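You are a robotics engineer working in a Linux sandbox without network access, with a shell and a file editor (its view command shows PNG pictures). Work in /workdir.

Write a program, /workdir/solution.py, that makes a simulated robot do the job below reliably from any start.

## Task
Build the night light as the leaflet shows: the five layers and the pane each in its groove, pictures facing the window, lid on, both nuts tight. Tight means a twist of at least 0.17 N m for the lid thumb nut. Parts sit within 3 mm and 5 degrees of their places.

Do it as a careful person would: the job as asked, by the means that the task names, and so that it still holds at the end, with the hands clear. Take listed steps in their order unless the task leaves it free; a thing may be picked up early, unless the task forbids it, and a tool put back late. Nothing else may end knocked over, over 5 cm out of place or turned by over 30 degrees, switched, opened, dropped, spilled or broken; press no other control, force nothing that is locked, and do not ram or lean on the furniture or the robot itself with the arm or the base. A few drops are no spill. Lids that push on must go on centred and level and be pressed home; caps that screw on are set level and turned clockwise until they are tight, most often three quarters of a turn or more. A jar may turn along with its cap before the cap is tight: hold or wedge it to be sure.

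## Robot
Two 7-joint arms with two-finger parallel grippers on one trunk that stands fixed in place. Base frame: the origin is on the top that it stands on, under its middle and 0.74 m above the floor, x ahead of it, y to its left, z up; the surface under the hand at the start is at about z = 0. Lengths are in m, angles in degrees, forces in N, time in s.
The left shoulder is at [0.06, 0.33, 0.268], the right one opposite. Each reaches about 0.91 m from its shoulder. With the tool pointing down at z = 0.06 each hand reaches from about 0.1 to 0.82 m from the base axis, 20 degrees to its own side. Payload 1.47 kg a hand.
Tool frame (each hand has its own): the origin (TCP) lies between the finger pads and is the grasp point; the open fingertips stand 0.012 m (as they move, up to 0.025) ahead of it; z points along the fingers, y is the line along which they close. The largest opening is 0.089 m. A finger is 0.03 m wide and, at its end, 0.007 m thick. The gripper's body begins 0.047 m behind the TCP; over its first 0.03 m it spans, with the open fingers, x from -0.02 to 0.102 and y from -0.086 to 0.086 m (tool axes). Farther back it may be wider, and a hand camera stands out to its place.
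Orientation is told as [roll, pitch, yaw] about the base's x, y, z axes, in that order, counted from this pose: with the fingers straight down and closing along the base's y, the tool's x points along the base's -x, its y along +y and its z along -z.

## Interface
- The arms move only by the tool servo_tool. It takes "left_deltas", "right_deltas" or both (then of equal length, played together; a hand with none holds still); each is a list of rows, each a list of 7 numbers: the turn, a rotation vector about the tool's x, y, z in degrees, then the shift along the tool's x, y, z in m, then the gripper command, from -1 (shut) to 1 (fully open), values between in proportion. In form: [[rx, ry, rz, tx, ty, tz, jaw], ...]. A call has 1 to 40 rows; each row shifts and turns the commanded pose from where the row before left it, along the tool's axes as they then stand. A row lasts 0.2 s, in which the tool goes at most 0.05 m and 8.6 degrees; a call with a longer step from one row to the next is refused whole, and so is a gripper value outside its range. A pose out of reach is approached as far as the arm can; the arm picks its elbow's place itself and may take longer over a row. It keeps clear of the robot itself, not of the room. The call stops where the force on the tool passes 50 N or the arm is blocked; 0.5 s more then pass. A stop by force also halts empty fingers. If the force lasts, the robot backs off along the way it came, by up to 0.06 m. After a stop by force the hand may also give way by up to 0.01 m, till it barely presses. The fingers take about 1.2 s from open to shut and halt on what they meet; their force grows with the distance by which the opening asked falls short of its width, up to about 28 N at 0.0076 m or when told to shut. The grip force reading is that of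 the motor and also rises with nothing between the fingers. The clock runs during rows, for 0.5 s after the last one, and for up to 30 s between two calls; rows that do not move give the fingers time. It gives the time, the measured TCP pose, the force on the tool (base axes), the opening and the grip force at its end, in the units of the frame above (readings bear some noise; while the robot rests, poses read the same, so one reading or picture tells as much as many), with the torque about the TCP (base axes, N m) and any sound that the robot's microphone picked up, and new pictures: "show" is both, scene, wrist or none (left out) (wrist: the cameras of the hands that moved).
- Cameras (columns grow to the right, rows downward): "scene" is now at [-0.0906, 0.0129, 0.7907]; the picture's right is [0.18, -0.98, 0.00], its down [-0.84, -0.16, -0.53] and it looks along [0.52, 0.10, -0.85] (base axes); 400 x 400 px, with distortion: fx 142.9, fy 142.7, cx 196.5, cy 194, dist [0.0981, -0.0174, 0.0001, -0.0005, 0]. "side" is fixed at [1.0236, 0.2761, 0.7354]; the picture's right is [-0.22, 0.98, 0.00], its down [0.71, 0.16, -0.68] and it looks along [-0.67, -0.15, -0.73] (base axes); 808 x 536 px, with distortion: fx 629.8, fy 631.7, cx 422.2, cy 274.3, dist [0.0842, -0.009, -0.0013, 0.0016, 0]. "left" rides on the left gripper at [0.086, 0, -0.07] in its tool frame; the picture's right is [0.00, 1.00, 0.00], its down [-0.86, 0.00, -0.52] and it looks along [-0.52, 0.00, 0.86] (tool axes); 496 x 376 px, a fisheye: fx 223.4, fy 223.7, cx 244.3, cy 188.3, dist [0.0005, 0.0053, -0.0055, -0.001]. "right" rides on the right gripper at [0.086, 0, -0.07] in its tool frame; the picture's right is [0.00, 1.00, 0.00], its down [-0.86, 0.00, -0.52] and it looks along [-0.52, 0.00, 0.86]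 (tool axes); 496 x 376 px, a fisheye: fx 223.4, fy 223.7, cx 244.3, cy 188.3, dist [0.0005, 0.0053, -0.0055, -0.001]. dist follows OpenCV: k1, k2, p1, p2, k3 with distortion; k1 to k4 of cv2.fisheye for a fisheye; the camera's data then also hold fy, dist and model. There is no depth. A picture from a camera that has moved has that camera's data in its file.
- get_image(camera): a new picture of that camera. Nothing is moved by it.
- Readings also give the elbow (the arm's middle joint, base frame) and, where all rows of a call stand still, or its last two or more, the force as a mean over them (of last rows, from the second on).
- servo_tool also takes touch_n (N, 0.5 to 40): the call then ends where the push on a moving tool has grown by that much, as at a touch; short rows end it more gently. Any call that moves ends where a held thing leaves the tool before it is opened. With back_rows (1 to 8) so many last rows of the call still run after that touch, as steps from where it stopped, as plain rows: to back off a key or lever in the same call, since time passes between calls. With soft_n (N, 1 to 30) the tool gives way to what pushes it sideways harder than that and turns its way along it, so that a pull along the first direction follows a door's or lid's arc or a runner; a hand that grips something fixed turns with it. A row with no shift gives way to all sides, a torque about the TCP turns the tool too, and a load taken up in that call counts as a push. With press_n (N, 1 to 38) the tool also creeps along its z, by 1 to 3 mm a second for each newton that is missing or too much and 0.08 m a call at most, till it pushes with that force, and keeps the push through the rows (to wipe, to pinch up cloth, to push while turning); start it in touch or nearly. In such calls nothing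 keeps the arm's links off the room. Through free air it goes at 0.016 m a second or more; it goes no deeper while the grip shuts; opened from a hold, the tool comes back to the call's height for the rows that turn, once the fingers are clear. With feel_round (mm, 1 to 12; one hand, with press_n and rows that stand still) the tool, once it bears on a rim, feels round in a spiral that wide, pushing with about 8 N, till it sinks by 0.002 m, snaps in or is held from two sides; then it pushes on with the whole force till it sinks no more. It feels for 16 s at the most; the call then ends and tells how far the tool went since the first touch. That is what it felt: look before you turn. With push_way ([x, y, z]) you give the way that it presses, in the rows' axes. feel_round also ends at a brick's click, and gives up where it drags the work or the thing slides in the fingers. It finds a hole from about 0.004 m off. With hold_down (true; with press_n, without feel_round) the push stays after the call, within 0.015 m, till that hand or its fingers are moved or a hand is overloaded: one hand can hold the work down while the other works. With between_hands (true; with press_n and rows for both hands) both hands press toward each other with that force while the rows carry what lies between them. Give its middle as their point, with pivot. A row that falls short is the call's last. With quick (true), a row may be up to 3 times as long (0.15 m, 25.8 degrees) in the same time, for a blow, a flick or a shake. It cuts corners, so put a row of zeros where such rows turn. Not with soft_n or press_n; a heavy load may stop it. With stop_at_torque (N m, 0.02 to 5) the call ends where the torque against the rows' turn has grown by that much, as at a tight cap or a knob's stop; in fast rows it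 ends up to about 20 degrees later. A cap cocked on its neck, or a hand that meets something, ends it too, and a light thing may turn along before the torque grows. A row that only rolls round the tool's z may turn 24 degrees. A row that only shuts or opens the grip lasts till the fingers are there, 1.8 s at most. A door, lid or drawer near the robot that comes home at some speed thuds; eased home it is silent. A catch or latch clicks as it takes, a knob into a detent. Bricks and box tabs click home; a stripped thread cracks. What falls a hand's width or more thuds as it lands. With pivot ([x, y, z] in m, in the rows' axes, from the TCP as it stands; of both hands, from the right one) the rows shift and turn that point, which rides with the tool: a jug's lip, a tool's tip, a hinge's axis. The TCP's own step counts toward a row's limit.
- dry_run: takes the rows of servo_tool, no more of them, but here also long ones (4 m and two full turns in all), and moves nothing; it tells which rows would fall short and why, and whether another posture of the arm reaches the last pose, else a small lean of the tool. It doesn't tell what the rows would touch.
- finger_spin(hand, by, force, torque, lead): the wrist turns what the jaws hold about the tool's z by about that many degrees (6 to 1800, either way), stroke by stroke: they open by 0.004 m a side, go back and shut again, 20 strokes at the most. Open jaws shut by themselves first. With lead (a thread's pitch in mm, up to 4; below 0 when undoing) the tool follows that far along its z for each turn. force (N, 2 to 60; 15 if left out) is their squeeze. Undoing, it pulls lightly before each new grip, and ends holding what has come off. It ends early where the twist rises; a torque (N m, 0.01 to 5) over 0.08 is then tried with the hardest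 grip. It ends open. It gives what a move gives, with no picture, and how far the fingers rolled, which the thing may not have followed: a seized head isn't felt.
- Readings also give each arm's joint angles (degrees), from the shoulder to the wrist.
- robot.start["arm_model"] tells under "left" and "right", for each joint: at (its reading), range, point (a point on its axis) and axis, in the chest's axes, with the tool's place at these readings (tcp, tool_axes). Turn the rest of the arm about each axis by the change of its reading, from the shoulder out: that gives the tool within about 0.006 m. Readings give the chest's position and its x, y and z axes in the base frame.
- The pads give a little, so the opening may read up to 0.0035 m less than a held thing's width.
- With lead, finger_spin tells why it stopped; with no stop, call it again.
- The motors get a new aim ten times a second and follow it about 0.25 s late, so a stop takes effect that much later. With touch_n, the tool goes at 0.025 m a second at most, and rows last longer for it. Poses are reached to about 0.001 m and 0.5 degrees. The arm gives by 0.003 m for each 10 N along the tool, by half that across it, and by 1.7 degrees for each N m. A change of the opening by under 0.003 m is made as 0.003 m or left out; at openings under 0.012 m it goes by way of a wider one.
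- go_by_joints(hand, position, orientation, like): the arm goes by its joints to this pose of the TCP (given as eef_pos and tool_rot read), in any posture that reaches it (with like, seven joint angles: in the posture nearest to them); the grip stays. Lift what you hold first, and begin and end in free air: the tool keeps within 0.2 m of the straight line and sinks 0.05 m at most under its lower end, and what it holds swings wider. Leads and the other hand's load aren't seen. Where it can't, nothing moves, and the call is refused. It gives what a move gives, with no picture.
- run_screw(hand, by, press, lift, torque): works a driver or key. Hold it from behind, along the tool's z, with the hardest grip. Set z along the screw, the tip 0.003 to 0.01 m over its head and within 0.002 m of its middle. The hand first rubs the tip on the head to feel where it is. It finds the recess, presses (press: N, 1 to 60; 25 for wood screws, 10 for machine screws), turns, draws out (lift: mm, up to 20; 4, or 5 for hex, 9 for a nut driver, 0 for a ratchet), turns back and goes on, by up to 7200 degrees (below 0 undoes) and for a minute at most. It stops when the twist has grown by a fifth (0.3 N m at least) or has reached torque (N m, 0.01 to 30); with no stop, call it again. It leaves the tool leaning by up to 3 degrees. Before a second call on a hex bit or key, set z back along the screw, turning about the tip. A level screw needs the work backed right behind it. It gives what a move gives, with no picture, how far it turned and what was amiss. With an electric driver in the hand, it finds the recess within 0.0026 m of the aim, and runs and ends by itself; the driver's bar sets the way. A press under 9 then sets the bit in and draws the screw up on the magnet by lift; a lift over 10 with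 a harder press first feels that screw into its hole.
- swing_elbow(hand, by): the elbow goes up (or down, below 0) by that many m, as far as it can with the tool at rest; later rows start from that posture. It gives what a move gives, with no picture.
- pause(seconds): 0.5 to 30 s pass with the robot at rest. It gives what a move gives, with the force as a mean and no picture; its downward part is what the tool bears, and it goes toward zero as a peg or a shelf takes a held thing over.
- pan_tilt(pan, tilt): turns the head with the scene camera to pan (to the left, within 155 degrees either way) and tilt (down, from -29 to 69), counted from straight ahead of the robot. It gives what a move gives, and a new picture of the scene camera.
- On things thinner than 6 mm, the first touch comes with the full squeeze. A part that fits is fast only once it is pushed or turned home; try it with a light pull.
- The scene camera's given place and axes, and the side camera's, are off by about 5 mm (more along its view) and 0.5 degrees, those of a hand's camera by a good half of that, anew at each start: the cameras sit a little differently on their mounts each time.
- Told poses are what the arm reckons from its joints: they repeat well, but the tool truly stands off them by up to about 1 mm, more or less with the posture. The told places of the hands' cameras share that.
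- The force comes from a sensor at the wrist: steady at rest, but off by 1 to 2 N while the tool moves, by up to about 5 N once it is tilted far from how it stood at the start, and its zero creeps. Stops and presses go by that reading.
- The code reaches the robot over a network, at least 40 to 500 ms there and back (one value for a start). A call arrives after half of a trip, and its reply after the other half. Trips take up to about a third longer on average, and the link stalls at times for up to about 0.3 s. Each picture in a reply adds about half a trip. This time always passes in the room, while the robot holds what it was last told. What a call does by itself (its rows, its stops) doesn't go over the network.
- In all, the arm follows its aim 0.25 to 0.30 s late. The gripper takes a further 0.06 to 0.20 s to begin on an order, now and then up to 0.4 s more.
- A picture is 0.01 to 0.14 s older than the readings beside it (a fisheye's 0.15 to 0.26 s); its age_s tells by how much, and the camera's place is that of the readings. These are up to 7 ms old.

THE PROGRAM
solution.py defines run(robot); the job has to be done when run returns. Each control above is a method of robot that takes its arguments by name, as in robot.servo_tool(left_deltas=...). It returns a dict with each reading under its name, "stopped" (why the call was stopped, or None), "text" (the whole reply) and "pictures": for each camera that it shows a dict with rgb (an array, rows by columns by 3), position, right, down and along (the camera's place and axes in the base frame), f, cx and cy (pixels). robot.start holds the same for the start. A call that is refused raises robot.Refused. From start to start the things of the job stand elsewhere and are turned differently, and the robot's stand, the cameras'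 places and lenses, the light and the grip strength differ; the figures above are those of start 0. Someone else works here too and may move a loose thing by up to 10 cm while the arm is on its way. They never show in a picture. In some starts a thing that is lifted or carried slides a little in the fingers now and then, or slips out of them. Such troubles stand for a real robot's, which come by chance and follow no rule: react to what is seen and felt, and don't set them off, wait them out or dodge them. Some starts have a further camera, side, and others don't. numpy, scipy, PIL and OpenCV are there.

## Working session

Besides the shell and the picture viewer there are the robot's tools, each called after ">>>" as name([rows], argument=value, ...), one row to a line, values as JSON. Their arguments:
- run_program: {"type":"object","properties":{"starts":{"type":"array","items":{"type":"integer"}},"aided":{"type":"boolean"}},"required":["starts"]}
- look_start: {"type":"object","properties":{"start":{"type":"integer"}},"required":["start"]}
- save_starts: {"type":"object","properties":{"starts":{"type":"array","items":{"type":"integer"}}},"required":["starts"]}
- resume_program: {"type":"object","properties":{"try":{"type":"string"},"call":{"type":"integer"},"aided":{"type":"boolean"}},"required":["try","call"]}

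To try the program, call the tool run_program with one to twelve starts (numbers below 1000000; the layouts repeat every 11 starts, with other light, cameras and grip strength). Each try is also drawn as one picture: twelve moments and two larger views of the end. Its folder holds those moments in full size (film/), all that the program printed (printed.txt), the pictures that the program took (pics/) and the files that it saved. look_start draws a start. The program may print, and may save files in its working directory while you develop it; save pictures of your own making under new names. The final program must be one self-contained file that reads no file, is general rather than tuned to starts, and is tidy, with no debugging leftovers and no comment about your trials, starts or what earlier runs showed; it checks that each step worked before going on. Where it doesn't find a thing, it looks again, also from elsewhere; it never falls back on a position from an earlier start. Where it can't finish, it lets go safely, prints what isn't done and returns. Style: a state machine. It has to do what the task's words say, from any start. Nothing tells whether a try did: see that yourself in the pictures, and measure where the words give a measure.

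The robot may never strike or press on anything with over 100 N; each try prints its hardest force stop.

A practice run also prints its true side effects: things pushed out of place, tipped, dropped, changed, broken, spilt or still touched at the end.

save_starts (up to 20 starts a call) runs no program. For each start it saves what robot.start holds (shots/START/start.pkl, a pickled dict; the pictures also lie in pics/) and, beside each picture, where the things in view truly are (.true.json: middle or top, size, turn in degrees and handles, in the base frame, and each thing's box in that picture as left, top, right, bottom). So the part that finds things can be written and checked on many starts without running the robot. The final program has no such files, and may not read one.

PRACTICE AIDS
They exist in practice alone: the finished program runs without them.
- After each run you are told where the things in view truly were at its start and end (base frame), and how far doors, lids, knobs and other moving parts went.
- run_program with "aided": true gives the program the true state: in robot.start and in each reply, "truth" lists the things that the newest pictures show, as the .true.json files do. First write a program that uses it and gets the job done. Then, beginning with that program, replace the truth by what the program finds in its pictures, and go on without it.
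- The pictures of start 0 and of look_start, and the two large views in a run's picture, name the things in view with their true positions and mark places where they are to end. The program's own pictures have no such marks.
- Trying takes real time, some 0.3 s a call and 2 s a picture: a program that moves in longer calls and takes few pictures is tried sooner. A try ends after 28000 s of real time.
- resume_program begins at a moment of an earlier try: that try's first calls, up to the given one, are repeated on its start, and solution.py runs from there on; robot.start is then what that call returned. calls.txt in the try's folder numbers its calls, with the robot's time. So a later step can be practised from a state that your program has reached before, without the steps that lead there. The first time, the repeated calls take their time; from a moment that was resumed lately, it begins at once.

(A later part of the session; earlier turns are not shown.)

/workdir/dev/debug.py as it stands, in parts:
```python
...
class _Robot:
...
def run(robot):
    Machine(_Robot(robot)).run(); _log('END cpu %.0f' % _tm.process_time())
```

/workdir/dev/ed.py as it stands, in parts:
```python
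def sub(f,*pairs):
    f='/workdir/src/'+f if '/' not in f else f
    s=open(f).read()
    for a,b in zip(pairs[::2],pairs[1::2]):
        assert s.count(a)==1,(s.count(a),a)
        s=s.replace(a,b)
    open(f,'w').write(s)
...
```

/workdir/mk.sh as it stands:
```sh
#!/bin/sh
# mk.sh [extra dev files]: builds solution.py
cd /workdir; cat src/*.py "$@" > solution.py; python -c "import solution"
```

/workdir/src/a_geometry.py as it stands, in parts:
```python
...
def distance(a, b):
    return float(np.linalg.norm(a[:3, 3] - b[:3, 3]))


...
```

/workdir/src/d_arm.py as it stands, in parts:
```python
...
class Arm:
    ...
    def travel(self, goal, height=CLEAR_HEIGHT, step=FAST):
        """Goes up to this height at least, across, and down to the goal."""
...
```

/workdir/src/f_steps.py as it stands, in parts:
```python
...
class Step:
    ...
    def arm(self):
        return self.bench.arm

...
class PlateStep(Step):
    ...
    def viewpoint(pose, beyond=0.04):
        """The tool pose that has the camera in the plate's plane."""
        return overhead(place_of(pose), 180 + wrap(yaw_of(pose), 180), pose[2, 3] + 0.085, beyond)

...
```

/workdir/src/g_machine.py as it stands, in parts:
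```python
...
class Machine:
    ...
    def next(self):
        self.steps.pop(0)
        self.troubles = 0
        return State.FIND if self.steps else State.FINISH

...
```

```bash
cd /workdir && cat src/e_bench.py src/f_steps.py src/g_machine.py
```

```text
# ---------------------------------------------------------------------------------------- bench

PARKING = {"left": down((0.5, 0.42, 0.33), 180), "right": down((0.42, -0.33, 0.42))}
# Where a hand looks round from: its place, and how far it is turned toward its own side.
VANTAGES = [((0.42, 0.15, 0.34), 90), ((0.6, 0.13, 0.3), 180), ((0.3, 0.15, 0.3), 180),
            ((0.45, 0.24, 0.3), 0)]
# Views of the case that tell how a camera sits: its place over the case, and the hand's turn.
MOUNT_VIEWS = [((0.04, 0.0, 0.22), 180), ((0.05, 0.07, 0.22), 180), ((0.05, -0.07, 0.22), 180),
               ((0.03, 0.0, 0.28), 135), ((-0.05, 0.0, 0.22), 90), ((0.05, 0.0, 0.22), 90),
               ((-0.04, 0.0, 0.22), 0)]
SMALL_TURNS = np.arange(-30, 31, 2.0)
MOVED_BY = 0.12  # how far from where it was last seen a thing is looked for first


class Bench:
    """What all steps share: the arms, the pictures of the table and the pose of the case."""

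    def __init__(self, robot):
        self.left, self.right = Arm(robot, "left"), Arm(robot, "right")
        self.arm = None
        self.views = []
        self.case = None
        self.lid_on = False
        self.plates_front = None

    def park(self, arm):
        arm.travel(PARKING[arm.side])

    def use(self, arm):
        """Makes room for this arm and has it ready, with its camera's mount measured."""
        if self.arm is not arm:
            self.park(self.right if arm is self.left else self.left)
            self.arm = arm
        if arm.mount is None:
            self.measure_mount()
        return arm

    def look_round(self):
        """Yields new pictures of the table from one vantage after another."""
        self.views = []
        for place, yaw in VANTAGES:
            self.arm.travel(down(place, self.arm.sign * yaw))
            self.views.append(self.arm.look())
            yield self.views[-1]

    def sightings(self, thing, height, last_seen=None, yaws=HALF_TURN):
        """Yields poses that a thing may have: the last known one, those in the pictures at hand,
        then those in new pictures."""
        if last_seen is not None:
            yield last_seen
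        for view in itertools.chain(self.views, self.look_round()):
            pose = thing.find(view, level((*view.tool[:2, 3], height)), 0.27, yaws)
            if pose is not None:
                yield pose

    def close_in(self, thing, pose, viewpoint, yaws=SMALL_TURNS):
        """Takes the camera to its viewpoint for a thing that was seen at this pose, until the thing
        is found where it is expected. Returns its pose and that picture."""
        for _ in range(4):
            goal = viewpoint(pose)
            self.arm.travel(goal)
            view = self.arm.look()
            pose = thing.find(view, upright(pose), MOVED_BY, yaws)
            if pose is None:
                break
            if distance(viewpoint(pose), goal) < 0.006 and angle(viewpoint(pose), goal) < 3:
                return pose, view
        return None, None

    def locate(self, thing, sightings, viewpoint, yaws=SMALL_TURNS):
        for sighting in sightings:
            pose, view = self.close_in(thing, sighting, viewpoint, yaws)
            if pose is not None:
                return pose, view
        raise Trouble(f"the {thing.name} isn't to be seen")

    def case_top(self):
        """What shows of the case from above, and how high that thing's origin is."""
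        return (LID, CASE_HEIGHT) if self.lid_on else (CASE, 0.0)

    def sight_case(self, view):
        """Updates the pose of the case from this picture."""
        thing, height = self.case_top()
        pose = thing.find(view.past(self.arm.load), at_height(self.case, height), MOVED_BY, SMALL_TURNS)
        if pose is None:
            raise Trouble("the case isn't where it was")
        self.case = at_height(pose, 0.0)

    def locate_case(self):
        """Finds the case and returns a picture of it from above."""
        thing, height = self.case_top()
        last_seen = None if self.case is None else at_height(self.case, height)
        pose, view = self.locate(thing, self.sightings(thing, height, last_seen),
                                 lambda pose: overhead(place_of(pose), 180, 0.22, 0.04))
        pose = at_height(pose, 0.0)
        if self.case is None:
            self.case = window_forward(view, pose)
        else:
            self.case = turned_like(pose, self.case)
        return view

    def measure_mount(self):
        """Measures how the camera truly sits on the hand, from several views of the case."""
        arm = self.arm
        arm.open(FULL_OPENING)
        views = [self.locate_case()]
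        thing, height = self.case_top()
        for (x, y, z), yaw in MOUNT_VIEWS[1:]:
            arm.travel(overhead(place_of(self.case) + (x, y, 0), arm.sign * yaw, z))
            views.append(arm.look())
        pose = at_height(self.case, height)
        seeds = [fit([view], thing.edges, thing.fine,
                     search(view, thing.outline, thing.coarse, pose, 0.02, np.arange(-4, 5)),
                     (1e3, 1e3, 5, 0, 0, 1e3))[0] for view in views]
        mount = np.zeros(6)
        pose, support = fit(views, thing.edges, thing.fine, pose, reaches=(2, 2, 1.5), mount=mount,
                            seeds=seeds)
        if support < thing.least_support:
            raise Trouble("the pictures of the case don't agree")
        arm.mount, self.case = mount, at_height(pose, 0.0)

    def clears_case(self, pose):
        """Whether the gripper and its camera stay off the case at this tool pose."""
        xs, ys = np.meshgrid(np.linspace(-0.03, 0.102, 12), np.linspace(-1, 1, 9))
        body = np.dstack([xs, ys * np.where(xs < 0.04, 0.075, 0.035), np.full_like(xs, -0.047)])
        fingers = [(x, y, 0.02) for x in (-0.015, 0.015) for y in (-0.04, 0, 0.04)]
        points = apply(inverse(self.case) @ pose, np.vstack([body.reshape(-1, 3), fingers]))
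        room = (CASE_LENGTH / 2 + 0.005, CASE_WIDTH / 2 + 0.005, CASE_HEIGHT + LAMP_TOP)
        return not np.any(np.all(np.abs(points) < room, axis=1))


# ---------------------------------------------------------------------------------------- steps

class State(Enum):
    NEXT = auto()
    FIND = auto()
    PICK = auto()
    AIM = auto()
    PLACE = auto()
    RUN_DOWN = auto()
    TIGHTEN = auto()
    CHECK = auto()
    FINISH = auto()
    DONE = auto()


class Step:
    """Takes one part to its place. A method for each state does its work and returns the next."""
    carry_height = CLEAR_HEIGHT

    def __init__(self, bench, thing, name):
        self.bench, self.thing, self.name = bench, thing, name
        self.pose = None  # where the part was last seen
        self.hold = None  # the tool's pose for taking it
        self.grip = None  # its pose in the tool's frame
        self.goal = None  # the tool's pose with the part in its place

    @property
    def arm(self):
        return self.bench.arm

    def take(self, width, load):
        """Goes down to the hold and grasps the part, which the fingers centre between them."""
        arm = self.arm
        if not arm.feel_toward(self.hold, touch=4, step=0.005):
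            raise Trouble("the fingers met something on their way down")
        arm.grasp(width, load)
        x, _, z = place_of(inverse(arm.pose) @ self.pose)
        nominal = inverse(self.hold) @ upright(self.pose)
        self.grip = shift(x, 0, z) @ turn(*rotation_between(np.eye(4), nominal))

    def measure_grip(self, view, freedom):
        """Corrects the part's pose in the hand from this picture."""
        seen = self.thing.refine([view], view.tool @ self.grip, freedom, (6, 3, 2, 1.5))
        if seen is not None:
            self.grip = inverse(view.tool) @ seen

    def raised(self, lift):
        return shift(z=lift) @ self.goal


class PlateStep(Step):
    carry_height = 0.25
    HOLD_HEIGHT = 0.007  # of the TCP over the top edge
    LOAD = ((-0.075, -0.003, 0.004), (0.075, 0.003, 0.11))

    def __init__(self, bench, groove):
        super().__init__(bench, PLATES[groove], PLATES[groove].name)
        self.seat = shift(0, (groove - 2.5) * GROOVE_PITCH, GROOVE_TOP)

    @staticmethod
    def viewpoint(pose, beyond=0.04):
        """The tool pose that has the camera in the plate's plane."""
        return overhead(place_of(pose), 180 + wrap(yaw_of(pose), 180), pose[2, 3] + 0.085, beyond)

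    def find_front(self, sky):
        """The sky's pose with +y toward the side that shows the moon."""
        xs, zs = np.meshgrid(np.linspace(-0.06, 0.06, 80), np.linspace(-0.06, -0.01, 20))
        face = np.dstack([xs, 0 * xs, zs])
        counts = []
        for side in (1, -1):
            self.arm.travel(self.viewpoint(sky @ shift(y=side * 0.06)))
            yellow = chroma(50)(self.arm.look().colours(apply(sky, face)))
            counts.append(np.sum(yellow > np.median(yellow) + 40))
        return sky if counts[0] >= counts[1] else sky @ turn(z=180)

    def find(self):
        bench = self.bench
        arm = bench.use(bench.left)
        arm.open(0.024)
        front = bench.plates_front if bench.plates_front is not None else bench.case
        sightings = (turned_like(pose, front) for pose in bench.sightings(self.thing, RACK_TOP, self.pose))
        pose, view = bench.locate(self.thing, sightings, self.viewpoint)
        if bench.plates_front is None:
            pose = bench.plates_front = self.find_front(upright(pose))
        arm.travel(self.viewpoint(pose, 0.136))
        self.pose = self.thing.refine([view, arm.look()], pose, reaches=(6, 4, 2, 1.5))
        if self.pose is None:
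            raise Trouble(f"the {self.name} isn't standing as it seemed")
        return State.PICK

    def pick(self):
        """A plate that leans in its slot is taken above its foot, so that the fingers right it."""
        arm = self.arm
        foot = apply(self.pose, (0, 0, -PLATE_HEIGHT + 0.006))
        self.hold = down((*foot[:2], self.pose[2, 3] + self.HOLD_HEIGHT), yaw_of(self.viewpoint(self.pose)))
        arm.travel(shift(z=0.03) @ self.hold)
        arm.settle(shift(z=0.024) @ self.hold, [(-0.07, 0, 0.1), (0.07, 0, 0.1)], 0.0006)
        self.take(PLATE_THICKNESS, self.LOAD)
        arm.move(at_height(self.hold, self.carry_height), GENTLE)
        return State.AIM

    def aim(self):
        bench, arm = self.bench, self.arm
        corners = apply(self.grip, [(end * PLATE_LENGTH / 2, 0, -PLATE_HEIGHT) for end in (-1, 1)])
        for _ in range(3):
            self.goal = bench.case @ self.seat @ inverse(self.grip)
            arm.travel(at_height(self.goal, self.carry_height), self.carry_height, 0.02)
            expected = bench.case
            bench.sight_case(arm.look())
            if distance(bench.case, expected) < 0.004 and angle(bench.case, expected) < 3:
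                break
        self.goal = bench.case @ self.seat @ inverse(self.grip)
        arm.move(self.raised(PLATE_HEIGHT + 0.012), GENTLE)
        view = arm.look()
        bench.sight_case(view)
        self.measure_grip(view, (3, 1, 0, 0.5, 0, 0.5))
        self.goal = bench.case @ self.seat @ inverse(self.grip)
        arm.settle(self.raised(PLATE_HEIGHT + 0.009), corners, 0.0005)
        return State.PLACE

    def place(self):
        """The fingers can't follow the plate all the way; it drops the last bit in its groove."""
        arm = self.arm
        arm.feel_toward(self.raised(0.012), touch=4, step=0.005)
        if arm.height > self.raised(PLATE_HEIGHT / 2)[2, 3]:
            raise Trouble(f"the {self.name} didn't enter its groove")
        arm.open(0.008)
        arm.move(at_height(arm.aim, CLEAR_HEIGHT), 0.02)
        return State.CHECK

    def check(self):
        bench, arm = self.bench, self.arm
        arm.travel(self.viewpoint(bench.case @ self.seat))
        view = arm.look()
        bench.sight_case(view)
        seat = bench.case @ self.seat
        seen = self.thing.refine([view], seat, (1e3, 1e3, 10, 0, 0, 1e3), (5, 3, 2, 1.5))
        if seen is None or distance(seen, seat) > 0.003:
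            raise Trouble(f"the {self.name} isn't home in its groove")
        return State.NEXT


class LidStep(Step):
    carry_height = 0.2
    HOLD_HEIGHT = LAMP_TOP + 0.005
    LOAD = ((-0.092, -0.06, 0.02), (0.092, 0.06, 0.036))

    def __init__(self, bench):
        super().__init__(bench, LID, "lid")

    def hold_for(self, pose):
        """A reachable tool pose at the lamp box that keeps the camera off the case."""
        for half in (0, 180):
            hold = down(apply(pose, (0, 0, self.HOLD_HEIGHT)), wrap(yaw_of(pose), 180) + half)
            on_case = pose[2, 3] > CASE_HEIGHT / 2
            if (on_case or self.bench.clears_case(hold)) and self.arm.reaches(aloft(hold, 0.2), hold):
                return hold
        raise Trouble("the lid is out of reach")

    def find(self):
        bench = self.bench
        bench.lid_on = False
        arm = bench.use(bench.right)
        arm.open(0.06)
        self.pose, _ = bench.locate(LID, bench.sightings(LID, LID_REST, self.pose), lambda pose: overhead(
            place_of(pose), yaw_of(self.hold_for(pose)), max(CLEAR_HEIGHT, pose[2, 3] + 0.1), 0.03))
        return State.PICK

    def pick(self):
        arm = self.arm
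        self.hold = self.hold_for(self.pose)
        arm.travel(shift(z=0.04) @ self.hold)
        self.pose = LID.find(arm.look(), self.pose, 0.01, np.arange(-4, 5, 2))
        if self.pose is None:
            raise Trouble("the lid isn't where it was")
        self.hold = down(apply(self.pose, (0, 0, self.HOLD_HEIGHT)),
                         yaw_of(turned_like(self.pose, self.hold)))
        self.take(LAMP_WIDTH, self.LOAD)
        arm.move(aloft(self.hold, self.carry_height), GENTLE)
        return State.AIM

    def goal_now(self):
        """The tool's pose with the lid on the case, the way round that needs the least turning."""
        goal = at_height(self.bench.case, CASE_HEIGHT) @ inverse(self.grip)
        options = goal, at_height(self.bench.case, CASE_HEIGHT) @ turn(z=180) @ inverse(self.grip)
        return min(options, key=lambda pose: abs(wrap(yaw_of(pose) - self.arm.middle_yaw - 30)))

    def aim(self):
        """The lid hides the case from above, so the case is looked at from beside it."""
        bench, arm = self.bench, self.arm
        aside = at_height(self.goal_now(), 0.22) @ shift(-0.04)
        arm.travel(shift(y=0.14) @ aside, self.carry_height, 0.02)
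        bench.sight_case(arm.look())
        self.goal = self.goal_now()
        arm.travel(self.raised(0.04), self.carry_height, 0.02)
        self.measure_grip(arm.look(), (5, 1, 5, 0.3, 0.3, 0.5))
        self.goal = self.goal_now()
        arm.settle(self.raised(0.028), apply(self.grip, [(-STUD_OFFSET, 0, 0), (STUD_OFFSET, 0, 0)]))
        return State.PLACE

    def place(self):
        arm = self.arm
        arm.feel_toward(self.raised(-0.006), touch=4)
        if arm.height > self.raised(0.014)[2, 3]:
            raise Trouble("the lid didn't go onto the studs")
        arm.open(0.05)
        arm.move(at_height(arm.aim, self.carry_height), 0.02)
        return State.CHECK

    def check(self):
        bench, arm = self.bench, self.arm
        seat = at_height(bench.case, CASE_HEIGHT)
        arm.travel(overhead(place_of(seat), yaw_of(self.goal), 0.21, 0.07))
        view = arm.look()
        self.pose = LID.find(view, seat, MOVED_BY, SMALL_TURNS)
        if self.pose is None or abs(self.pose[2, 3] - CASE_HEIGHT) > 0.003:
            raise Trouble("the lid doesn't lie flat on the case")
        for end in (-1, 1):
            if STUD.find(view, self.pose @ shift(end * STUD_OFFSET, 0, STUD_TOP - CASE_HEIGHT), 0.002, [0]) is None:
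                raise Trouble("a stud doesn't show through the lid")
        bench.case, bench.lid_on = at_height(self.pose, 0.0), True
        return State.NEXT


class NutStep(Step):
    HOLD_HEIGHT = 0.0135
    LOAD = ((-0.013, -0.013, 0.012), (0.013, 0.013, 0.032))
    THREAD_START, SEATED = 0.137, 0.133  # heights of its top
    PITCH, TWIST = 1.0, 0.21  # mm and N m

    def __init__(self, bench, end, name):
        super().__init__(bench, NUT, name)
        self.end = end
        self.stud = None

    def hold_for(self, pose):
        """A reachable tool pose at the nut that keeps the camera off the case."""
        for yaw in (0, -90, -45, -135, 180, 135):
            hold = down(apply(pose, (0, 0, self.HOLD_HEIGHT)), yaw)
            path = overhead(place_of(pose), yaw, CLEAR_HEIGHT), aloft(hold, CLEAR_HEIGHT), hold
            if self.bench.clears_case(hold) and self.arm.reaches(*path):
                return hold
        raise Trouble("the nut is out of reach")

    def find(self):
        bench = self.bench
        arm = bench.use(bench.right)
        arm.open(0.05)
        sightings = bench.sightings(NUT, BOARD_TOP + NUT_HEIGHT, self.pose, [0])
        self.pose, self.view = bench.locate(NUT, sightings, lambda pose: overhead(
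            place_of(pose), yaw_of(self.hold_for(pose)), CLEAR_HEIGHT), [0])
        return State.PICK

    def pick(self):
        arm = self.arm
        self.hold = self.hold_for(self.pose)
        arm.travel(shift(z=0.035) @ self.hold)
        seen = NUT.refine([self.view, arm.look()], self.pose, (1e3, 1e3, 1e3, 0, 0, 0), (10, 5, 2, 1.5))
        if seen is None:
            raise Trouble("the nut isn't where it was")
        self.pose = seen
        self.hold = down(apply(seen, (0, 0, self.HOLD_HEIGHT)), yaw_of(self.hold))
        arm.settle(shift(z=0.015) @ self.hold, [(0, 0, 0.02)])
        self.take(NUT_DIAMETER, self.LOAD)
        arm.move(shift(z=0.04) @ self.hold, GENTLE)
        arm.move(aloft(self.hold, CLEAR_HEIGHT), GENTLE)
        return State.AIM

    def stud_guess(self):
        return self.bench.case @ shift(self.end * STUD_OFFSET, 0, STUD_TOP)

    def tool_yaw(self):
        """The yaw that has the camera over the stud while the fingers are over the lid."""
        return yaw_of(self.bench.case) + (180 if self.end > 0 else 0)

    def aim(self):
        bench, arm = self.bench, self.arm
        for _ in range(3):
            expected = self.stud_guess()
            arm.travel(overhead(place_of(expected), self.tool_yaw(), 0.185), step=0.02)
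            view = arm.look()
            bench.sight_case(view)
            if distance(self.stud_guess(), expected) < 0.004:
                break
        self.stud = STUD.find(view, self.stud_guess(), 0.003, [0])
        if self.stud is None:
            raise Trouble("the stud isn't to be seen")
        seen, _ = fit([view], NUT_HOLE, green, view.tool @ self.grip, (0, 0, 5, 0, 0, 0), (6, 3, 1.5))
        self.grip = inverse(view.tool) @ seen
        tool = down((0, 0, 0), self.tool_yaw())
        self.goal = shift(*place_of(at_height(self.stud, self.THREAD_START)) - apply(tool, place_of(self.grip))) @ tool
        arm.travel(self.raised(0.02), step=0.02)
        arm.settle(self.raised(0.013), [apply(self.grip, (0, 0, -NUT_HEIGHT))], 0.0003)
        return State.PLACE

    def place(self):
        arm = self.arm
        arm.feel_toward(self.raised(-0.004), touch=3, step=0.002)
        if arm.height > self.raised(0.0072)[2, 3]:
            raise Trouble("the nut didn't go onto its stud")
        arm.open(0.034)
        return State.RUN_DOWN

    def run_down(self):
        arm = self.arm
        arm.move(down((*self.stud[:2, 3], self.THREAD_START + self.HOLD_HEIGHT), yaw_of(arm.pose)), SLOW)
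        if not arm.spin(1800, 0.1, self.PITCH):
            raise Trouble("the nut doesn't run down its thread")
        return State.TIGHTEN

    def tighten(self):
        arm = self.arm
        arm.grasp(NUT_DIAMETER, None)
        rest = arm.torque[2]
        arm.play([arm.row(0, 0, 1.5, 0, 0, 0)] * 30, stop_at_torque=self.TWIST)
        twist = arm.torque[2] - rest
        arm.open(0.04)
        arm.move(at_height(arm.aim, CLEAR_HEIGHT), 0.02)
        return State.CHECK

    def check(self):
        bench, arm = self.bench, self.arm
        place = place_of(arm.pose)
        first = arm.look()
        arm.travel(overhead(place, yaw_of(arm.pose), CLEAR_HEIGHT))
        seen = NUT.refine([first, arm.look()], level((*place[:2], self.SEATED)), (1e3, 1e3, 1e3, 0, 0, 0), (8, 4, 2, 1.5))
        self.seen = seen
        return State.NEXT


# -------------------------------------------------------------------------------- state machine

MOST_TROUBLES = 5  # for one part


class Machine:
    def __init__(self, robot):
        self.robot = robot
        self.bench = Bench(robot)
        self.steps = [PlateStep(self.bench, groove) for groove in range(len(PLATES))]
        self.steps += [LidStep(self.bench), NutStep(self.bench, 1, "first nut"),
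                       NutStep(self.bench, -1, "second nut")]
        self.troubles = 0

    def run(self):
        state = State.FIND
        while state is not State.DONE:
            try:
                state = self.handler(state)()
            except (Trouble, self.robot.Refused) as trouble:
                state = self.recover(state, trouble)

    def handler(self, state):
        owner = self if state in (State.NEXT, State.FINISH) else self.steps[0]
        return getattr(owner, state.name.lower())

    def next(self):
        self.steps.pop(0)
        self.troubles = 0
        return State.FIND if self.steps else State.FINISH

    def recover(self, state, trouble):
        if state is State.FINISH:
            return State.DONE
        print(f"{self.steps[0].name}, {state.name}: {trouble}")
        self.troubles += 1
        if self.troubles > MOST_TROUBLES:
            return State.FINISH
        arm = self.bench.arm
        return State.AIM if arm is not None and arm.load is not None else State.FIND

    def finish(self):
        if self.steps:
            print("Not done:", ", ".join(step.name for step in self.steps))
        self.bench.park(self.bench.arm)
        return State.DONE


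def run(robot):
    Machine(robot).run()
```

```bash
cd /workdir && cat dev/debug.py dev/ed.py dev/t.py dev/m1.py; ls runs dev
```

```text
# ==== DEBUG (development only) ====
import pickle as _pk, time as _tm, traceback as _tb
np.set_printoptions(precision=2, suppress=True, linewidth=200)
_LOG = open('log.txt', 'w'); _N = [0]; _T = {}; _NOW = [0.0, 0]; _KEEP = True
def _log(*a): print('%6.1f #%d' % tuple(_NOW), *a, file=_LOG, flush=True)
def _p(T):
    if T is None: return 'None'
    return '%s y%.1f r%s' % (np.round(T[:3, 3] * 1000, 1), yaw_of(T), np.round(np.degrees(np.arcsin(T[2, :2])), 1))
def _truth(tr):
    for i, t in enumerate(tr or []):
        if 'centre' not in t: continue
        v = (tuple(t['centre']), t.get('yaw'), t.get('tilt'))
        if 'nut' in t['name']:
            v = (v[0], v[2])
            if v not in _T: _T[v] = 1; _log('      TRUTH nut', *v)
        elif _T.get(t['name']) != v:
            if t['name'] not in _T or 'layer' not in t['name'] and 'pane' not in t['name'] or abs(_T[t['name']][0][2] - v[0][2]) > 0.0005 or v[2] != _T[t['name']][2] or abs(v[0][2]-0.062)>0.002: _log('      TRUTH', t['name'], *v)
            _T[t['name']] = v
class _Robot:
    def __init__(s, r): s._r = r; s.start = r.start; s.Refused = r.Refused; s.reply = r.start; _truth(r.start.get('truth'))
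    def __getattr__(s, n):
        def call(**k):
            _NOW[1] += 1; r = getattr(s._r, n)(**k); _NOW[0] = r.get('time_s', _NOW[0]); s.reply = r
            if r.get('stopped') or n == 'finger_spin':
                h = k.get('hand') or ('left' if 'left_deltas' in k else 'right')
                _log('    stop', r[h + '_eef_pos'], r[h + '_tool_rot'], 'F', r[h + '_force'], r[h + '_torque'], 'w', r[h + '_grip_width'], 'J7', r[h + '_joint angles'][6], r['text'].split('head pan')[1][20:].strip().replace('\n', ' | ')[:170])
            _truth(r.get('truth')); return r
        return call
def _wrap(cls, name, after):
    f = getattr(cls, name) if cls else globals()[name]
    def g(*a, **k):
        r = f(*a, **k); after(r, *a, **k); return r
    setattr(cls, name, g) if cls else globals().__setitem__(name, g)
def _saw(v, arm):
    _N[0] += 1; v.n = _N[0]; d = dict(arm.robot.reply['pictures'][arm.side])
    d.update(p=arm.pose[:3, 3], R=arm.pose[:3, :3], w=arm.width, truth=arm.robot.reply.get('truth'), mount=arm.mount, load=arm.load)
    if _KEEP: _pk.dump(d, open('v%03d.pkl' % _N[0], 'wb'))
    _log('  look', _N[0], arm.side, _p(arm.pose))
_wrap(Arm, 'look', _saw)
_NAMES = {id(t.edges): t.name for t in [CASE, LID, STUD, NUT, *PLATES]}
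_wrap(None, 'fit', lambda r, V, E, *a, **k: _log('    fit', _NAMES.get(id(E), '?'), [v.n for v in V], _p(r[0]), 'sup %.2f' % r[1], k.get('mount', '')))
_wrap(Arm, 'settle', lambda r, arm, goal, pts, *a: _log('    settled', np.round((apply(arm.pose, pts) - apply(goal, pts))[:, :2].ravel() * 1000, 1), _p(arm.pose)))
_wrap(Arm, 'feel_toward', lambda r, arm, goal, *a, **k: _log('    felt', r, _p(arm.pose), 'goal z %.1f' % (1000 * goal[2, 3])))
_wrap(Arm, 'open', lambda r, arm, w: _log('    jaws', w, arm.width, 'T', arm.torque))
for _n in ('take', 'measure_grip'): _wrap(Step, _n, lambda r, s, *a, **k: _log('    grip', np.round(place_of(s.grip) * 1000, 2), np.round(wrap(Rotation.from_matrix((TOOL_DOWN @ s.grip)[:3, :3]).as_euler('xyz', degrees=True), 180), 2)))
_h = Machine.handler
def _handler(s, state):
    _log(s.steps[0].name if s.steps else '', state.name); return _h(s, state)
Machine.handler = _handler
_wrap(Machine, 'recover', lambda r, s, state, t: _log('TROUBLE', t, '->', r.name))
def run(robot):
    Machine(_Robot(robot)).run(); _log('END cpu %.0f' % _tm.process_time())
def sub(f,*pairs):
    f='/workdir/src/'+f if '/' not in f else f
    s=open(f).read()
    for a,b in zip(pairs[::2],pairs[1::2]):
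        assert s.count(a)==1,(s.count(a),a)
        s=s.replace(a,b)
    open(f,'w').write(s)
def span(f,a,b,new):
    f='/workdir/src/'+f if '/' not in f else f
    s=open(f).read(); i=s.index(a); j=s.index(b,i) if b else len(s)
    open(f,'w').write(s[:i]+new+s[j:])
import sys,glob,pickle,time,os
import numpy as np, cv2
np.set_printoptions(precision=2,suppress=True,linewidth=200)
def build(*parts):
    g={'__name__':'sol'}
    import types; m=types.ModuleType('sol'); sys.modules['sol']=m
    exec(compile(''.join(open(f).read() for f in sorted(glob.glob('/workdir/src/*.py')) if not parts or os.path.basename(f)[0] in parts),'sol','exec'),m.__dict__); return m
def load(S,f,mount=None,extra=()):
    d=pickle.load(open(sorted(glob.glob(f))[0] if '*' in f else f,'rb'))
    T=np.eye(4); T[:3,:3]=d['R']; T[:3,3]=d['p']
    if mount is None: mount=d.get('mount') if d.get('mount') is not None else np.zeros(6)
    if d.get('load') is not None: extra=[d['load']]
    v=S.View(d,T,S.gripper_boxes(d['w'])+list(extra),mount); v.truth=d.get('truth') or []; return v
def truth(S,v,name):
    t=[t for t in v.truth if t['name']==name]
    return S.level(t[0]['centre'],S.wrap(t[0]['yaw'],180)) if t else None
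def draw(S,v,thing=None,pose=None,scale=2,reach=1.5,im=None,edges=None):
    if im is None: im=cv2.resize(v.rgb.astype(np.uint8),None,fx=scale,fy=scale,interpolation=cv2.INTER_CUBIC)[...,::-1].copy()
    if thing is not None and pose is not None:
        E=(edges or thing.edges).moved(pose); seen,found,px,_=S.find_edges(v,E,thing.fine,reach); u=v.project(E.point)
        for a,s,f,q in zip(u,seen,found,px):
            if s: cv2.circle(im,tuple(int(x) for x in np.round(((a+.5)*scale-.5)*16)),20,(0,255,0) if f and np.linalg.norm(q-a)<.8 else (0,0,255),-1,cv2.LINE_AA,4)
    return im
def sheet(ims,cols,f='/workdir/v1.png'):
    h=max(i.shape[0] for i in ims); w=max(i.shape[1] for i in ims)
    ims=[cv2.copyMakeBorder(i,0,h-i.shape[0],0,w-i.shape[1],cv2.BORDER_CONSTANT) for i in ims]
    while len(ims)%cols: ims.append(0*ims[0])
    cv2.imwrite(f,np.vstack([np.hstack(ims[i:i+cols]) for i in range(0,len(ims),cols)]))
def crop(im,v,p,r,scale):
    u=(v.project(p)*scale).astype(int); im=cv2.copyMakeBorder(im,r*scale,r*scale,r*scale,r*scale,cv2.BORDER_CONSTANT); return im[u[1]:u[1]+2*r*scale,u[0]:u[0]+2*r*scale]
NAMES=['sky layer','mountain layer','forest layer','cottage layer','meadow layer','night light pane']
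def xyy(S,T): return np.r_[T[:2,3]*1000,S.yaw_of(T)]
from t import *
fs=sys.argv[3:]; sc=float(sys.argv[1]); cols=int(sys.argv[2])
ims=[]
for f in fs:
    f,*c=f.split(':')
    f=sorted(glob.glob(f))[0]
    im=pickle.load(open(f,'rb'))['rgb'][...,::-1] if f.endswith('pkl') else cv2.imread(f)
    if c: x0,y0,x1,y1=map(int,c[0].split(',')); im=im[y0:y1,x0:x1]
    ims.append(cv2.resize(np.ascontiguousarray(im),None,fx=sc,fy=sc,interpolation=cv2.INTER_CUBIC if sc>1 else cv2.INTER_AREA))
h=max(i.shape[0] for i in ims); w=max(i.shape[1] for i in ims)
ims=[cv2.copyMakeBorder(i,0,h-i.shape[0],0,w-i.shape[1],cv2.BORDER_CONSTANT) for i in ims]
while len(ims)%cols: ims.append(0*ims[0])
cv2.imwrite('/workdir/v1.png',np.vstack([np.hstack(ims[i:i+cols]) for i in range(0,len(ims),cols)]))
dev:
ba.py
base.py
cam.py
debug.py
e1.py
e10.py
e11.py
e12.py
e13.py
e14.py
e2.py
e3.py
e4.py
e5.py
e6.py
e7.py
e8.py
e9.py
ed.py
m1.py
mont.py
mounts.pkl
t.py
t1.py
t2.py
t3.py
t4.py
t5.py
t6.py
t7.py
t8.py

runs:
002_start0
003_start0
004_start0
005_start0
006_start0
007_start0
008_start0
009_start0
010_start0
011_start0
012_start0
013_start1
014_start1
014_start2
014_start3
014_start4
014_start5
014_start9
015_start20
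015_start21
015_start22
015_start23
015_start24
015_start25
015_start26
015_start27
015_start28
015_start30
016_start0
017_start1
017_start2
017_start9
018_start1
018_start2
018_start9
```

```bash
cd /workdir && head -90 runs/018_start2/log.txt | cut -c1-200; tail -5 runs/018_start2/calls.txt | cut -c1-300
```

```text
   0.0 #0       TRUTH night light case (0.456, 0.124, 0.066) 165.0 0
   0.0 #0       TRUTH sky layer (0.67, 0.134, 0.054) 180.0 0
   0.0 #0       TRUTH mountain layer (0.67, 0.02, 0.054) -180.0 0
   0.0 #0       TRUTH forest layer (0.67, 0.21, 0.054) 180.0 0
   0.0 #0       TRUTH cottage layer (0.67, 0.058, 0.054) 180.0 0
   0.0 #0       TRUTH meadow layer (0.67, 0.172, 0.054) 180.0 0
   0.0 #0       TRUTH night light pane (0.67, 0.096, 0.054) 180.0 0
   0.0 #0       TRUTH lamp lid (0.166, 0.101, 0.03) 169.0 0
   0.0 #0       TRUTH nut (0.226, 0.201, 0.013) 0
   0.0 #0       TRUTH nut (0.148, 0.217, 0.013) 0
   0.0 #0       TRUTH night light leaflet (0.355, -0.159, 0.133) 167.0 0
   0.0 #0       TRUTH lamp lid board (0.175, 0.145, 0.008) 169.0 0
   0.0 #0 sky layer FIND
   2.8 #2     jaws 0.0887 0.0887 T [0.02 0.   0.  ]
   6.8 #4       TRUTH layer rack (0.67, 0.115, 0.008) 180.0 0
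   7.8 #6   look 1 left [419.8 150.3 340.1] y89.9 r[0. 0.]
   7.8 #6     fit case [1] [454.9 124.5   0. ] y-15.5 r[0. 0.] sup 0.74 
  14.4 #10   look 2 left [408.7 124.5 220.7] y-179.9 r[0.  0.1]
  14.4 #10     fit case [2] [455.9 122.1   0. ] y-15.6 r[0. 0.] sup 0.53 
  16.7 #13   look 3 left [420.  191.7 220. ] y-179.9 r[0. 0.]
  19.2 #16   look 4 left [419.9  52.1 219.8] y-179.9 r[0.  0.1]
  22.1 #19   look 5 left [424.9 182.8 280.1] y135.1 r[-0.  -0.3]
  26.0 #23   look 6 left [405.6 207.4 220.1] y90.1 r[-0.1  0. ]
  28.3 #26   look 7 left [506.2 207.6 219.9] y90.0 r[-0.1  0. ]
  32.4 #29   look 8 left [502.2 122.1 220.5] y0.1 r[-0.1  0.2]
  32.4 #29     fit case [2] [456.3 121.9  -2.5] y-15.6 r[0. 0.] sup 0.86 
  32.4 #29     fit case [3] [455.9 121.6  -2.5] y-15.7 r[0. 0.] sup 0.92 
  32.4 #29     fit case [4] [456.3 122.   -2.3] y-15.6 r[0. 0.] sup 0.81 
  32.4 #29     fit case [5] [454.5 123.2  -2.9] y-15.6 r[0. 0.] sup 0.88 
  32.4 #29     fit case [6] [454.6 124.9  -2.4] y-15.6 r[0. 0.] sup 0.93 
  32.4 #29     fit case [7] [454.3 125.   -2.5] y-15.6 r[0. 0.] sup 0.84 
  32.4 #29     fit case [8] [457.6 127.1  -2. ] y-15.6 r[0. 0.] sup 0.93 
  32.4 #29     fit case [2, 3, 4, 5, 6, 7, 8] [456.9 124.4   0. ] y-15.5 r[0. 0.] sup 0.80 [-2.91  0.55 -2.28 -0.01  0.13 -0.05]
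  34.7 #30     jaws 0.024 0.0239 T [-0.04  0.04  0.  ]
  34.7 #30     fit sky layer [1] [669.3 134.9 103. ] y-0.1 r[-0.   0.8] sup 0.93 
  41.0 #31       TRUTH yellow t-shirt (0.846, -0.153, 0.023) None None
  42.8 #34   look 9 left [623.1 134.4 188.2] y179.9 r[0. 0.]
  42.8 #34     fit sky layer [9] [670.7 134.6 103. ] y0.0 r[-0. -0.] sup 1.00 
  45.1 #37   look 10 left [624.4 194.1 187.9] y179.9 r[0. 0.]
  47.4 #40   look 11 left [624.3  74.4 188.4] y179.9 r[0. 0.]
  49.7 #43   look 12 left [720.9 134.4 188.6] y179.9 r[0. 0.]
  49.7 #43     fit sky layer [9, 12] [669.9 134.6 103. ] y0.1 r[-0.  -0.2] sup 0.93 
  49.7 #43 sky layer PICK
  58.0 #48     settled [-0.1  0.6 -0.1  0.2] [669.8 134.7 134.1] y179.9 r[0. 0.]
  59.6 #49     felt True [669.7 134.7 109.3] y180.0 r[-0.1 -0.1] goal z 110.0
  61.1 #50       TRUTH sky layer (0.67, 0.134, 0.054) -180.0 0
  61.1 #50       TRUTH forest layer (0.67, 0.21, 0.054) -180.0 0
  61.1 #50       TRUTH cottage layer (0.67, 0.058, 0.054) -180.0 0
  61.1 #50       TRUTH night light pane (0.67, 0.096, 0.054) -180.0 0
  61.1 #50       TRUTH layer rack (0.67, 0.115, 0.008) -180.0 0
  61.1 #50     jaws 0.0 0.0029 T [ 0.01 -0.02  0.  ]
  61.1 #50     grip [0.31 0.   7.1 ] [0. 0. 0.]
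  64.7 #51       TRUTH sky layer (0.67, 0.134, 0.193) -180.0 0
  64.7 #51       TRUTH meadow layer (0.67, 0.172, 0.054) -180.0 0
  64.7 #51 sky layer AIM
  67.7 #52       TRUTH sky layer (0.447, 0.088, 0.192) 164.0 0
  68.7 #53       TRUTH sky layer (0.447, 0.088, 0.193) 165.0 0
  68.7 #54   look 13 left [446.7  88.6 248.9] y164.5 r[0.1 0. ]
  68.7 #54     fit case [13] [456.8 124.8   0. ] y-15.6 r[0. 0.] sup 0.90 
  70.2 #55       TRUTH sky layer (0.446, 0.088, 0.172) 165.0 0
  71.2 #57   look 14 left [445.7  89.1 228.4] y164.5 r[0.1 0. ]
  71.2 #57     fit case [14] [456.8 124.6   0. ] y-15.5 r[0. 0.] sup 0.90 
  71.2 #57     fit sky layer [14] [446.8  88.8 221.3] y-15.5 r[0.1 0.1] sup 1.00 
  71.2 #57     grip [ 1.12 -0.04  7.1 ] [ 0.06  0.   -0.04]
  72.7 #58       TRUTH sky layer (0.446, 0.088, 0.169) 165.0 0
  74.3 #59     settled [-0.  -0.1 -0.  -0.1] [445.3  88.6 225.5] y164.5 r[0.2 0. ]
  74.3 #59 sky layer PLACE
  78.9 #60       TRUTH sky layer (0.446, 0.088, 0.074) 165.0 0
  78.9 #60     felt True [446.1  88.8 130. ] y164.5 r[-0.2  0.3] goal z 130.1
  80.3 #61       TRUTH sky layer (0.446, 0.088, 0.062) 165.0 0
  80.3 #61     jaws 0.008 0.0079 T [0.   0.01 0.  ]
  81.5 #62 sky layer CHECK
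  83.5 #65   look 15 left [403.4 101.1 196.3] y164.5 r[-0.3  0. ]
  83.5 #65     fit case [15] [457.  124.4   0. ] y-15.5 r[0. 0.] sup 0.92 
  83.5 #65     fit sky layer [15] [446.4  87.5 112.8] y-15.4 r[0. 0.] sup 1.00 
  83.5 #65 sky layer NEXT
  83.5 #65 mountain layer FIND
  85.0 #66     jaws 0.024 0.0239 T [-0.01  0.02 -0.01]
  85.0 #66     fit mountain layer [1] [666.6  20.8 103. ] y-0.4 r[-0.  -0.4] sup 0.93 
  89.4 #70   look 16 left [621.1  21.3 187.4] y179.6 r[-0.3  0.1]
  89.4 #70     fit mountain layer [16] [670.6  20.4 103. ] y-0.1 r[-0.  -0.2] sup 1.00 
  90.9 #71 TROUBLE the left hand didn't get where it should -> FIND
  90.9 #71 mountain layer FIND
  91.7 #72     jaws 0.024 0.0239 T [ 0.    0.01 -0.01]
  91.7 #72     fit mountain layer [1] [666.6  20.8 103. ] y-0.4 r[-0.  -0.4] sup 0.93 
  94.8 #75   look 17 left [621.2  20.4 188.1] y179.8 r[0.1 0.1]
  94.8 #75     fit mountain layer [17] [670.6  20.4 103. ] y-0.0 r[-0.  -0.2] sup 1.00 
  96.4 #76 TROUBLE the left hand didn't get where it should -> FIND
  96.4 #76 mountain layer FIND
  97.2 #77     jaws 0.024 0.0239 T [-0.01  0.    0.  ]
94 117.0 s servo_tool
95 118.0 s servo_tool
96 118.1 s get_image
97 119.8 s servo_tool
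98 123.0 s servo_tool
```

View /workdir/start0/pics/000_side.png

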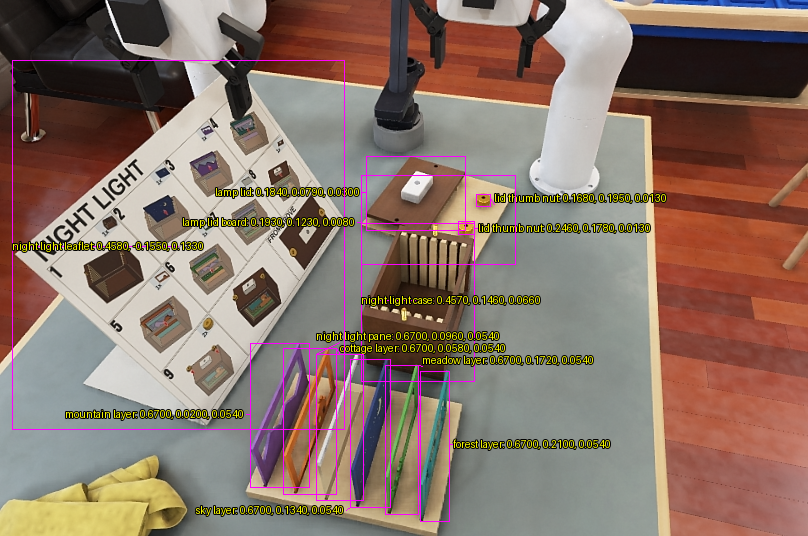

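```bash
cd /workdir/dev && python - <<'E'
from ed import *
sub('f_steps.py','''        arm.travel(self.viewpoint(pose, 0.136))
''','''        past_its_end = (self.viewpoint(pose, beyond) for beyond in (0.135, 0.12, 0.105, 0.09))
        arm.travel(next(filter(arm.reaches, past_its_end), self.viewpoint(pose, 0.0)))
''','''        if seen is None or distance(seen, seat) > 0.003:''','''        if seen is None or distance(seen, seat) > 0.005:''')
sub('/workdir/dev/debug.py','''    Machine(_Robot(robot)).run(); _log''','''    m = Machine(_Robot(robot)); del m.steps[:_SKIP]; m.bench.lid_on = _SKIP > 6
    m.run(); _log''','_KEEP = True','_KEEP = True; _SKIP = 0')
E
cd .. && ./mk.sh dev/debug.py
```

```text
(no output)
```

>>> run_program(starts=[1,2,3,9], aided=true)

```text
start 1: the program ran to its end; ended at 369 s after 306 calls; force stops 0; side effects: none; picture: runs/019_start1/film.png
truly, at the start (base frame, m): night light case middle [0.439, 0.173, 0.066], turned -179.0 degrees; sky layer middle [0.665, 0.138, 0.054], turned -179.0 degrees; mountain layer middle [0.667, 0.024, 0.054], turned -179.0 degrees; forest layer middle [0.664, 0.214, 0.054], turned -179.0 degrees; cottage layer middle [0.666, 0.062, 0.054], turned -179.0 degrees; meadow layer middle [0.664, 0.176, 0.054], turned -179.0 degrees; night light pane middle [0.666, 0.1, 0.054], turned -179.0 degrees; lamp lid middle [0.222, 0.099, 0.03], turned -179.0 degrees; lid thumb nut middle [0.261, 0.209, 0.013], turned 91.0 degrees; lid thumb nut middle [0.181, 0.208, 0.013], turned 91.0 degrees; night light leaflet middle [0.32, -0.144, 0.133], turned 171.0 degrees; lamp lid board middle [0.221, 0.144, 0.008], turned -179.0 degrees; layer rack middle [0.665, 0.119, 0.008], turned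 -179.0 degrees
truly, at the end (base frame, m): night light case middle [0.439, 0.173, 0.066], turned -179.0 degrees; sky layer middle [0.439, 0.136, 0.062], turned -179.0 degrees; mountain layer middle [0.439, 0.151, 0.062], turned -179.0 degrees; forest layer middle [0.438, 0.165, 0.062], turned -179.0 degrees; cottage layer middle [0.439, 0.181, 0.062], turned -179.0 degrees; meadow layer middle [0.439, 0.196, 0.062], turned -179.0 degrees; night light pane middle [0.666, 0.1, 0.054], turned -179.0 degrees; lamp lid middle [0.222, 0.099, 0.03], turned -179.0 degrees; lid thumb nut middle [0.261, 0.209, 0.013], turned 91.0 degrees; lid thumb nut middle [0.181, 0.208, 0.013], turned 91.0 degrees; night light leaflet middle [0.32, -0.144, 0.133], turned 171.0 degrees
pane, PICK: the fingers met something on their way down
pane, PICK: the fingers met something on their way down
pane, PICK: the fingers met something on their way down
pane, PICK: the fingers met something on their way down
pane, PICK: the fingers met something on their way down
pane, PICK: the fingers met something on their way down
Not done: pane, lid, first nut, second nut

start 2: the program ran to its end; ended at 366 s after 283 calls; force stops 0; side effects: light lid is still touched; picture: runs/019_start2/film.png
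truly, at the start (base frame, m): night light case middle [0.456, 0.124, 0.066], turned 165.0 degrees; sky layer middle [0.67, 0.134, 0.054], turned 180.0 degrees; mountain layer middle [0.67, 0.02, 0.054], turned -180.0 degrees; forest layer middle [0.67, 0.21, 0.054], turned 180.0 degrees; cottage layer middle [0.67, 0.058, 0.054], turned 180.0 degrees; meadow layer middle [0.67, 0.172, 0.054], turned 180.0 degrees; night light pane middle [0.67, 0.096, 0.054], turned 180.0 degrees; lamp lid middle [0.166, 0.101, 0.03], turned 169.0 degrees; lid thumb nut middle [0.226, 0.201, 0.013], turned 79.0 degrees; lid thumb nut middle [0.148, 0.217, 0.013], turned 79.0 degrees; night light leaflet middle [0.355, -0.159, 0.133], turned 167.0 degrees; lamp lid board middle [0.175, 0.145, 0.008], turned 169.0 degrees
truly, at the end (base frame, m): night light case middle [0.457, 0.124, 0.066], turned 165.0 degrees; sky layer middle [0.447, 0.088, 0.062], turned 165.0 degrees; mountain layer middle [0.451, 0.102, 0.062], turned 165.0 degrees; forest layer middle [0.454, 0.117, 0.062], turned 165.0 degrees; cottage layer middle [0.458, 0.131, 0.062], turned 164.0 degrees; meadow layer middle [0.462, 0.146, 0.062], turned 165.0 degrees; night light pane middle [0.467, 0.16, 0.062], turned 165.0 degrees; lamp lid middle [0.419, -0.33, 0.401], turned 180.0 degrees; lid thumb nut middle [0.226, 0.201, 0.013], turned 79.0 degrees; lid thumb nut middle [0.148, 0.217, 0.013], turned 79.0 degrees; night light leaflet middle [0.355, -0.159, 0.133], turned 167.0 degrees
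lid, AIM: the right hand didn't get where it should
lid, AIM: the right hand didn't get where it should
lid, AIM: the right hand didn't get where it should
lid, AIM: the right hand didn't get where it should
lid, AIM: the right hand didn't get where it should
lid, AIM: the right hand didn't get where it should
Not done: lid, first nut, second nut

start 3: the program ran to its end; ended at 504 s after 377 calls; force stops 0; side effects: none; picture: runs/019_start3/film.png
truly, at the start (base frame, m): night light case middle [0.462, 0.128, 0.066], turned -162.0 degrees; sky layer middle [0.67, 0.138, 0.054], turned -179.0 degrees; mountain layer middle [0.672, 0.024, 0.054], turned -179.0 degrees; forest layer middle [0.668, 0.214, 0.054], turned -179.0 degrees; cottage layer middle [0.671, 0.062, 0.054], turned -179.0 degrees; meadow layer middle [0.669, 0.176, 0.054], turned -179.0 degrees; night light pane middle [0.671, 0.1, 0.054], turned -179.0 degrees; lamp lid middle [0.24, 0.124, 0.03], turned -174.0 degrees; lid thumb nut middle [0.268, 0.238, 0.013], turned 96.0 degrees; lid thumb nut middle [0.189, 0.229, 0.013], turned 96.0 degrees; night light leaflet middle [0.419, -0.147, 0.133], turned -177.0 degrees; lamp lid board middle [0.235, 0.169, 0.008], turned -174.0 degrees; layer rack middle [0.67, 0.119, 0.008], turned -179.0 degrees
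truly, at the end (base frame, m): night light case middle [0.464, 0.127, 0.066], turned -163.0 degrees; sky layer middle [0.474, 0.091, 0.062], turned -163.0 degrees; mountain layer middle [0.47, 0.105, 0.062], turned -163.0 degrees; forest layer middle [0.466, 0.119, 0.062], turned -163.0 degrees; cottage layer middle [0.462, 0.134, 0.062], turned -163.0 degrees; meadow layer middle [0.457, 0.149, 0.062], turned -163.0 degrees; night light pane middle [0.452, 0.163, 0.062], turned -163.0 degrees; lamp lid middle [0.464, 0.126, 0.126], turned 17.0 degrees; lid thumb nut middle [0.541, 0.151, 0.128], turned -10.0 degrees; lid thumb nut middle [0.189, 0.229, 0.013], turned 96.0 degrees; night light leaflet middle [0.419, -0.147, 0.133], turned -177.0 degrees
pane, FIND: the pane isn't standing as it seemed
lid, FIND: the right hand didn't get where it should
first nut, PICK: it slipped out of the fingers
first nut, RUN_DOWN: the nut doesn't run down its thread
first nut, FIND: the nut is out of reach
first nut, FIND: the nut is out of reach
first nut, FIND: the nut is out of reach
first nut, FIND: the nut is out of reach
Not done: first nut, second nut

start 9: the program ran to its end; ended at 200 s after 148 calls; force stops 0; side effects: none; picture: runs/019_start9/film.png
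truly, at the start (base frame, m): night light case middle [0.451, 0.111, 0.066], turned 155.0 degrees; sky layer middle [0.67, 0.134, 0.054], turned 180.0 degrees; mountain layer middle [0.67, 0.02, 0.054], turned -180.0 degrees; forest layer middle [0.67, 0.21, 0.054], turned 180.0 degrees; cottage layer middle [0.67, 0.058, 0.054], turned 180.0 degrees; meadow layer middle [0.67, 0.172, 0.054], turned 180.0 degrees; night light pane middle [0.67, 0.096, 0.054], turned 180.0 degrees; lamp lid middle [0.183, 0.108, 0.03], turned 173.0 degrees; lid thumb nut middle [0.237, 0.212, 0.013], turned 83.0 degrees; lid thumb nut middle [0.158, 0.222, 0.013], turned 83.0 degrees; night light leaflet middle [0.307, -0.126, 0.133], turned 178.0 degrees; lamp lid board middle [0.189, 0.152, 0.008], turned 173.0 degrees
truly, at the end (base frame, m): night light case middle [0.451, 0.111, 0.066], turned 155.0 degrees; sky layer middle [0.435, 0.078, 0.062], turned 155.0 degrees; mountain layer middle [0.442, 0.09, 0.062], turned 155.0 degrees; forest layer middle [0.448, 0.104, 0.062], turned 155.0 degrees; cottage layer middle [0.67, 0.058, 0.054], turned 180.0 degrees; meadow layer middle [0.67, 0.172, 0.054], turned 180.0 degrees; night light pane middle [0.67, 0.096, 0.054], turned 180.0 degrees; lamp lid middle [0.183, 0.108, 0.03], turned 173.0 degrees; lid thumb nut middle [0.237, 0.212, 0.013], turned 83.0 degrees; lid thumb nut middle [0.158, 0.222, 0.013], turned 83.0 degrees; night light leaflet middle [0.307, -0.126, 0.133], turned 178.0 degrees
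cottage layer, FIND: the left hand didn't get where it should
cottage layer, FIND: the left hand didn't get where it should
cottage layer, FIND: the left hand didn't get where it should
cottage layer, FIND: the left hand didn't get where it should
cottage layer, FIND: the left hand didn't get where it should
cottage layer, FIND: the left hand didn't get where it should
Not done: cottage layer, meadow layer, pane, lid, first nut, second nut
```

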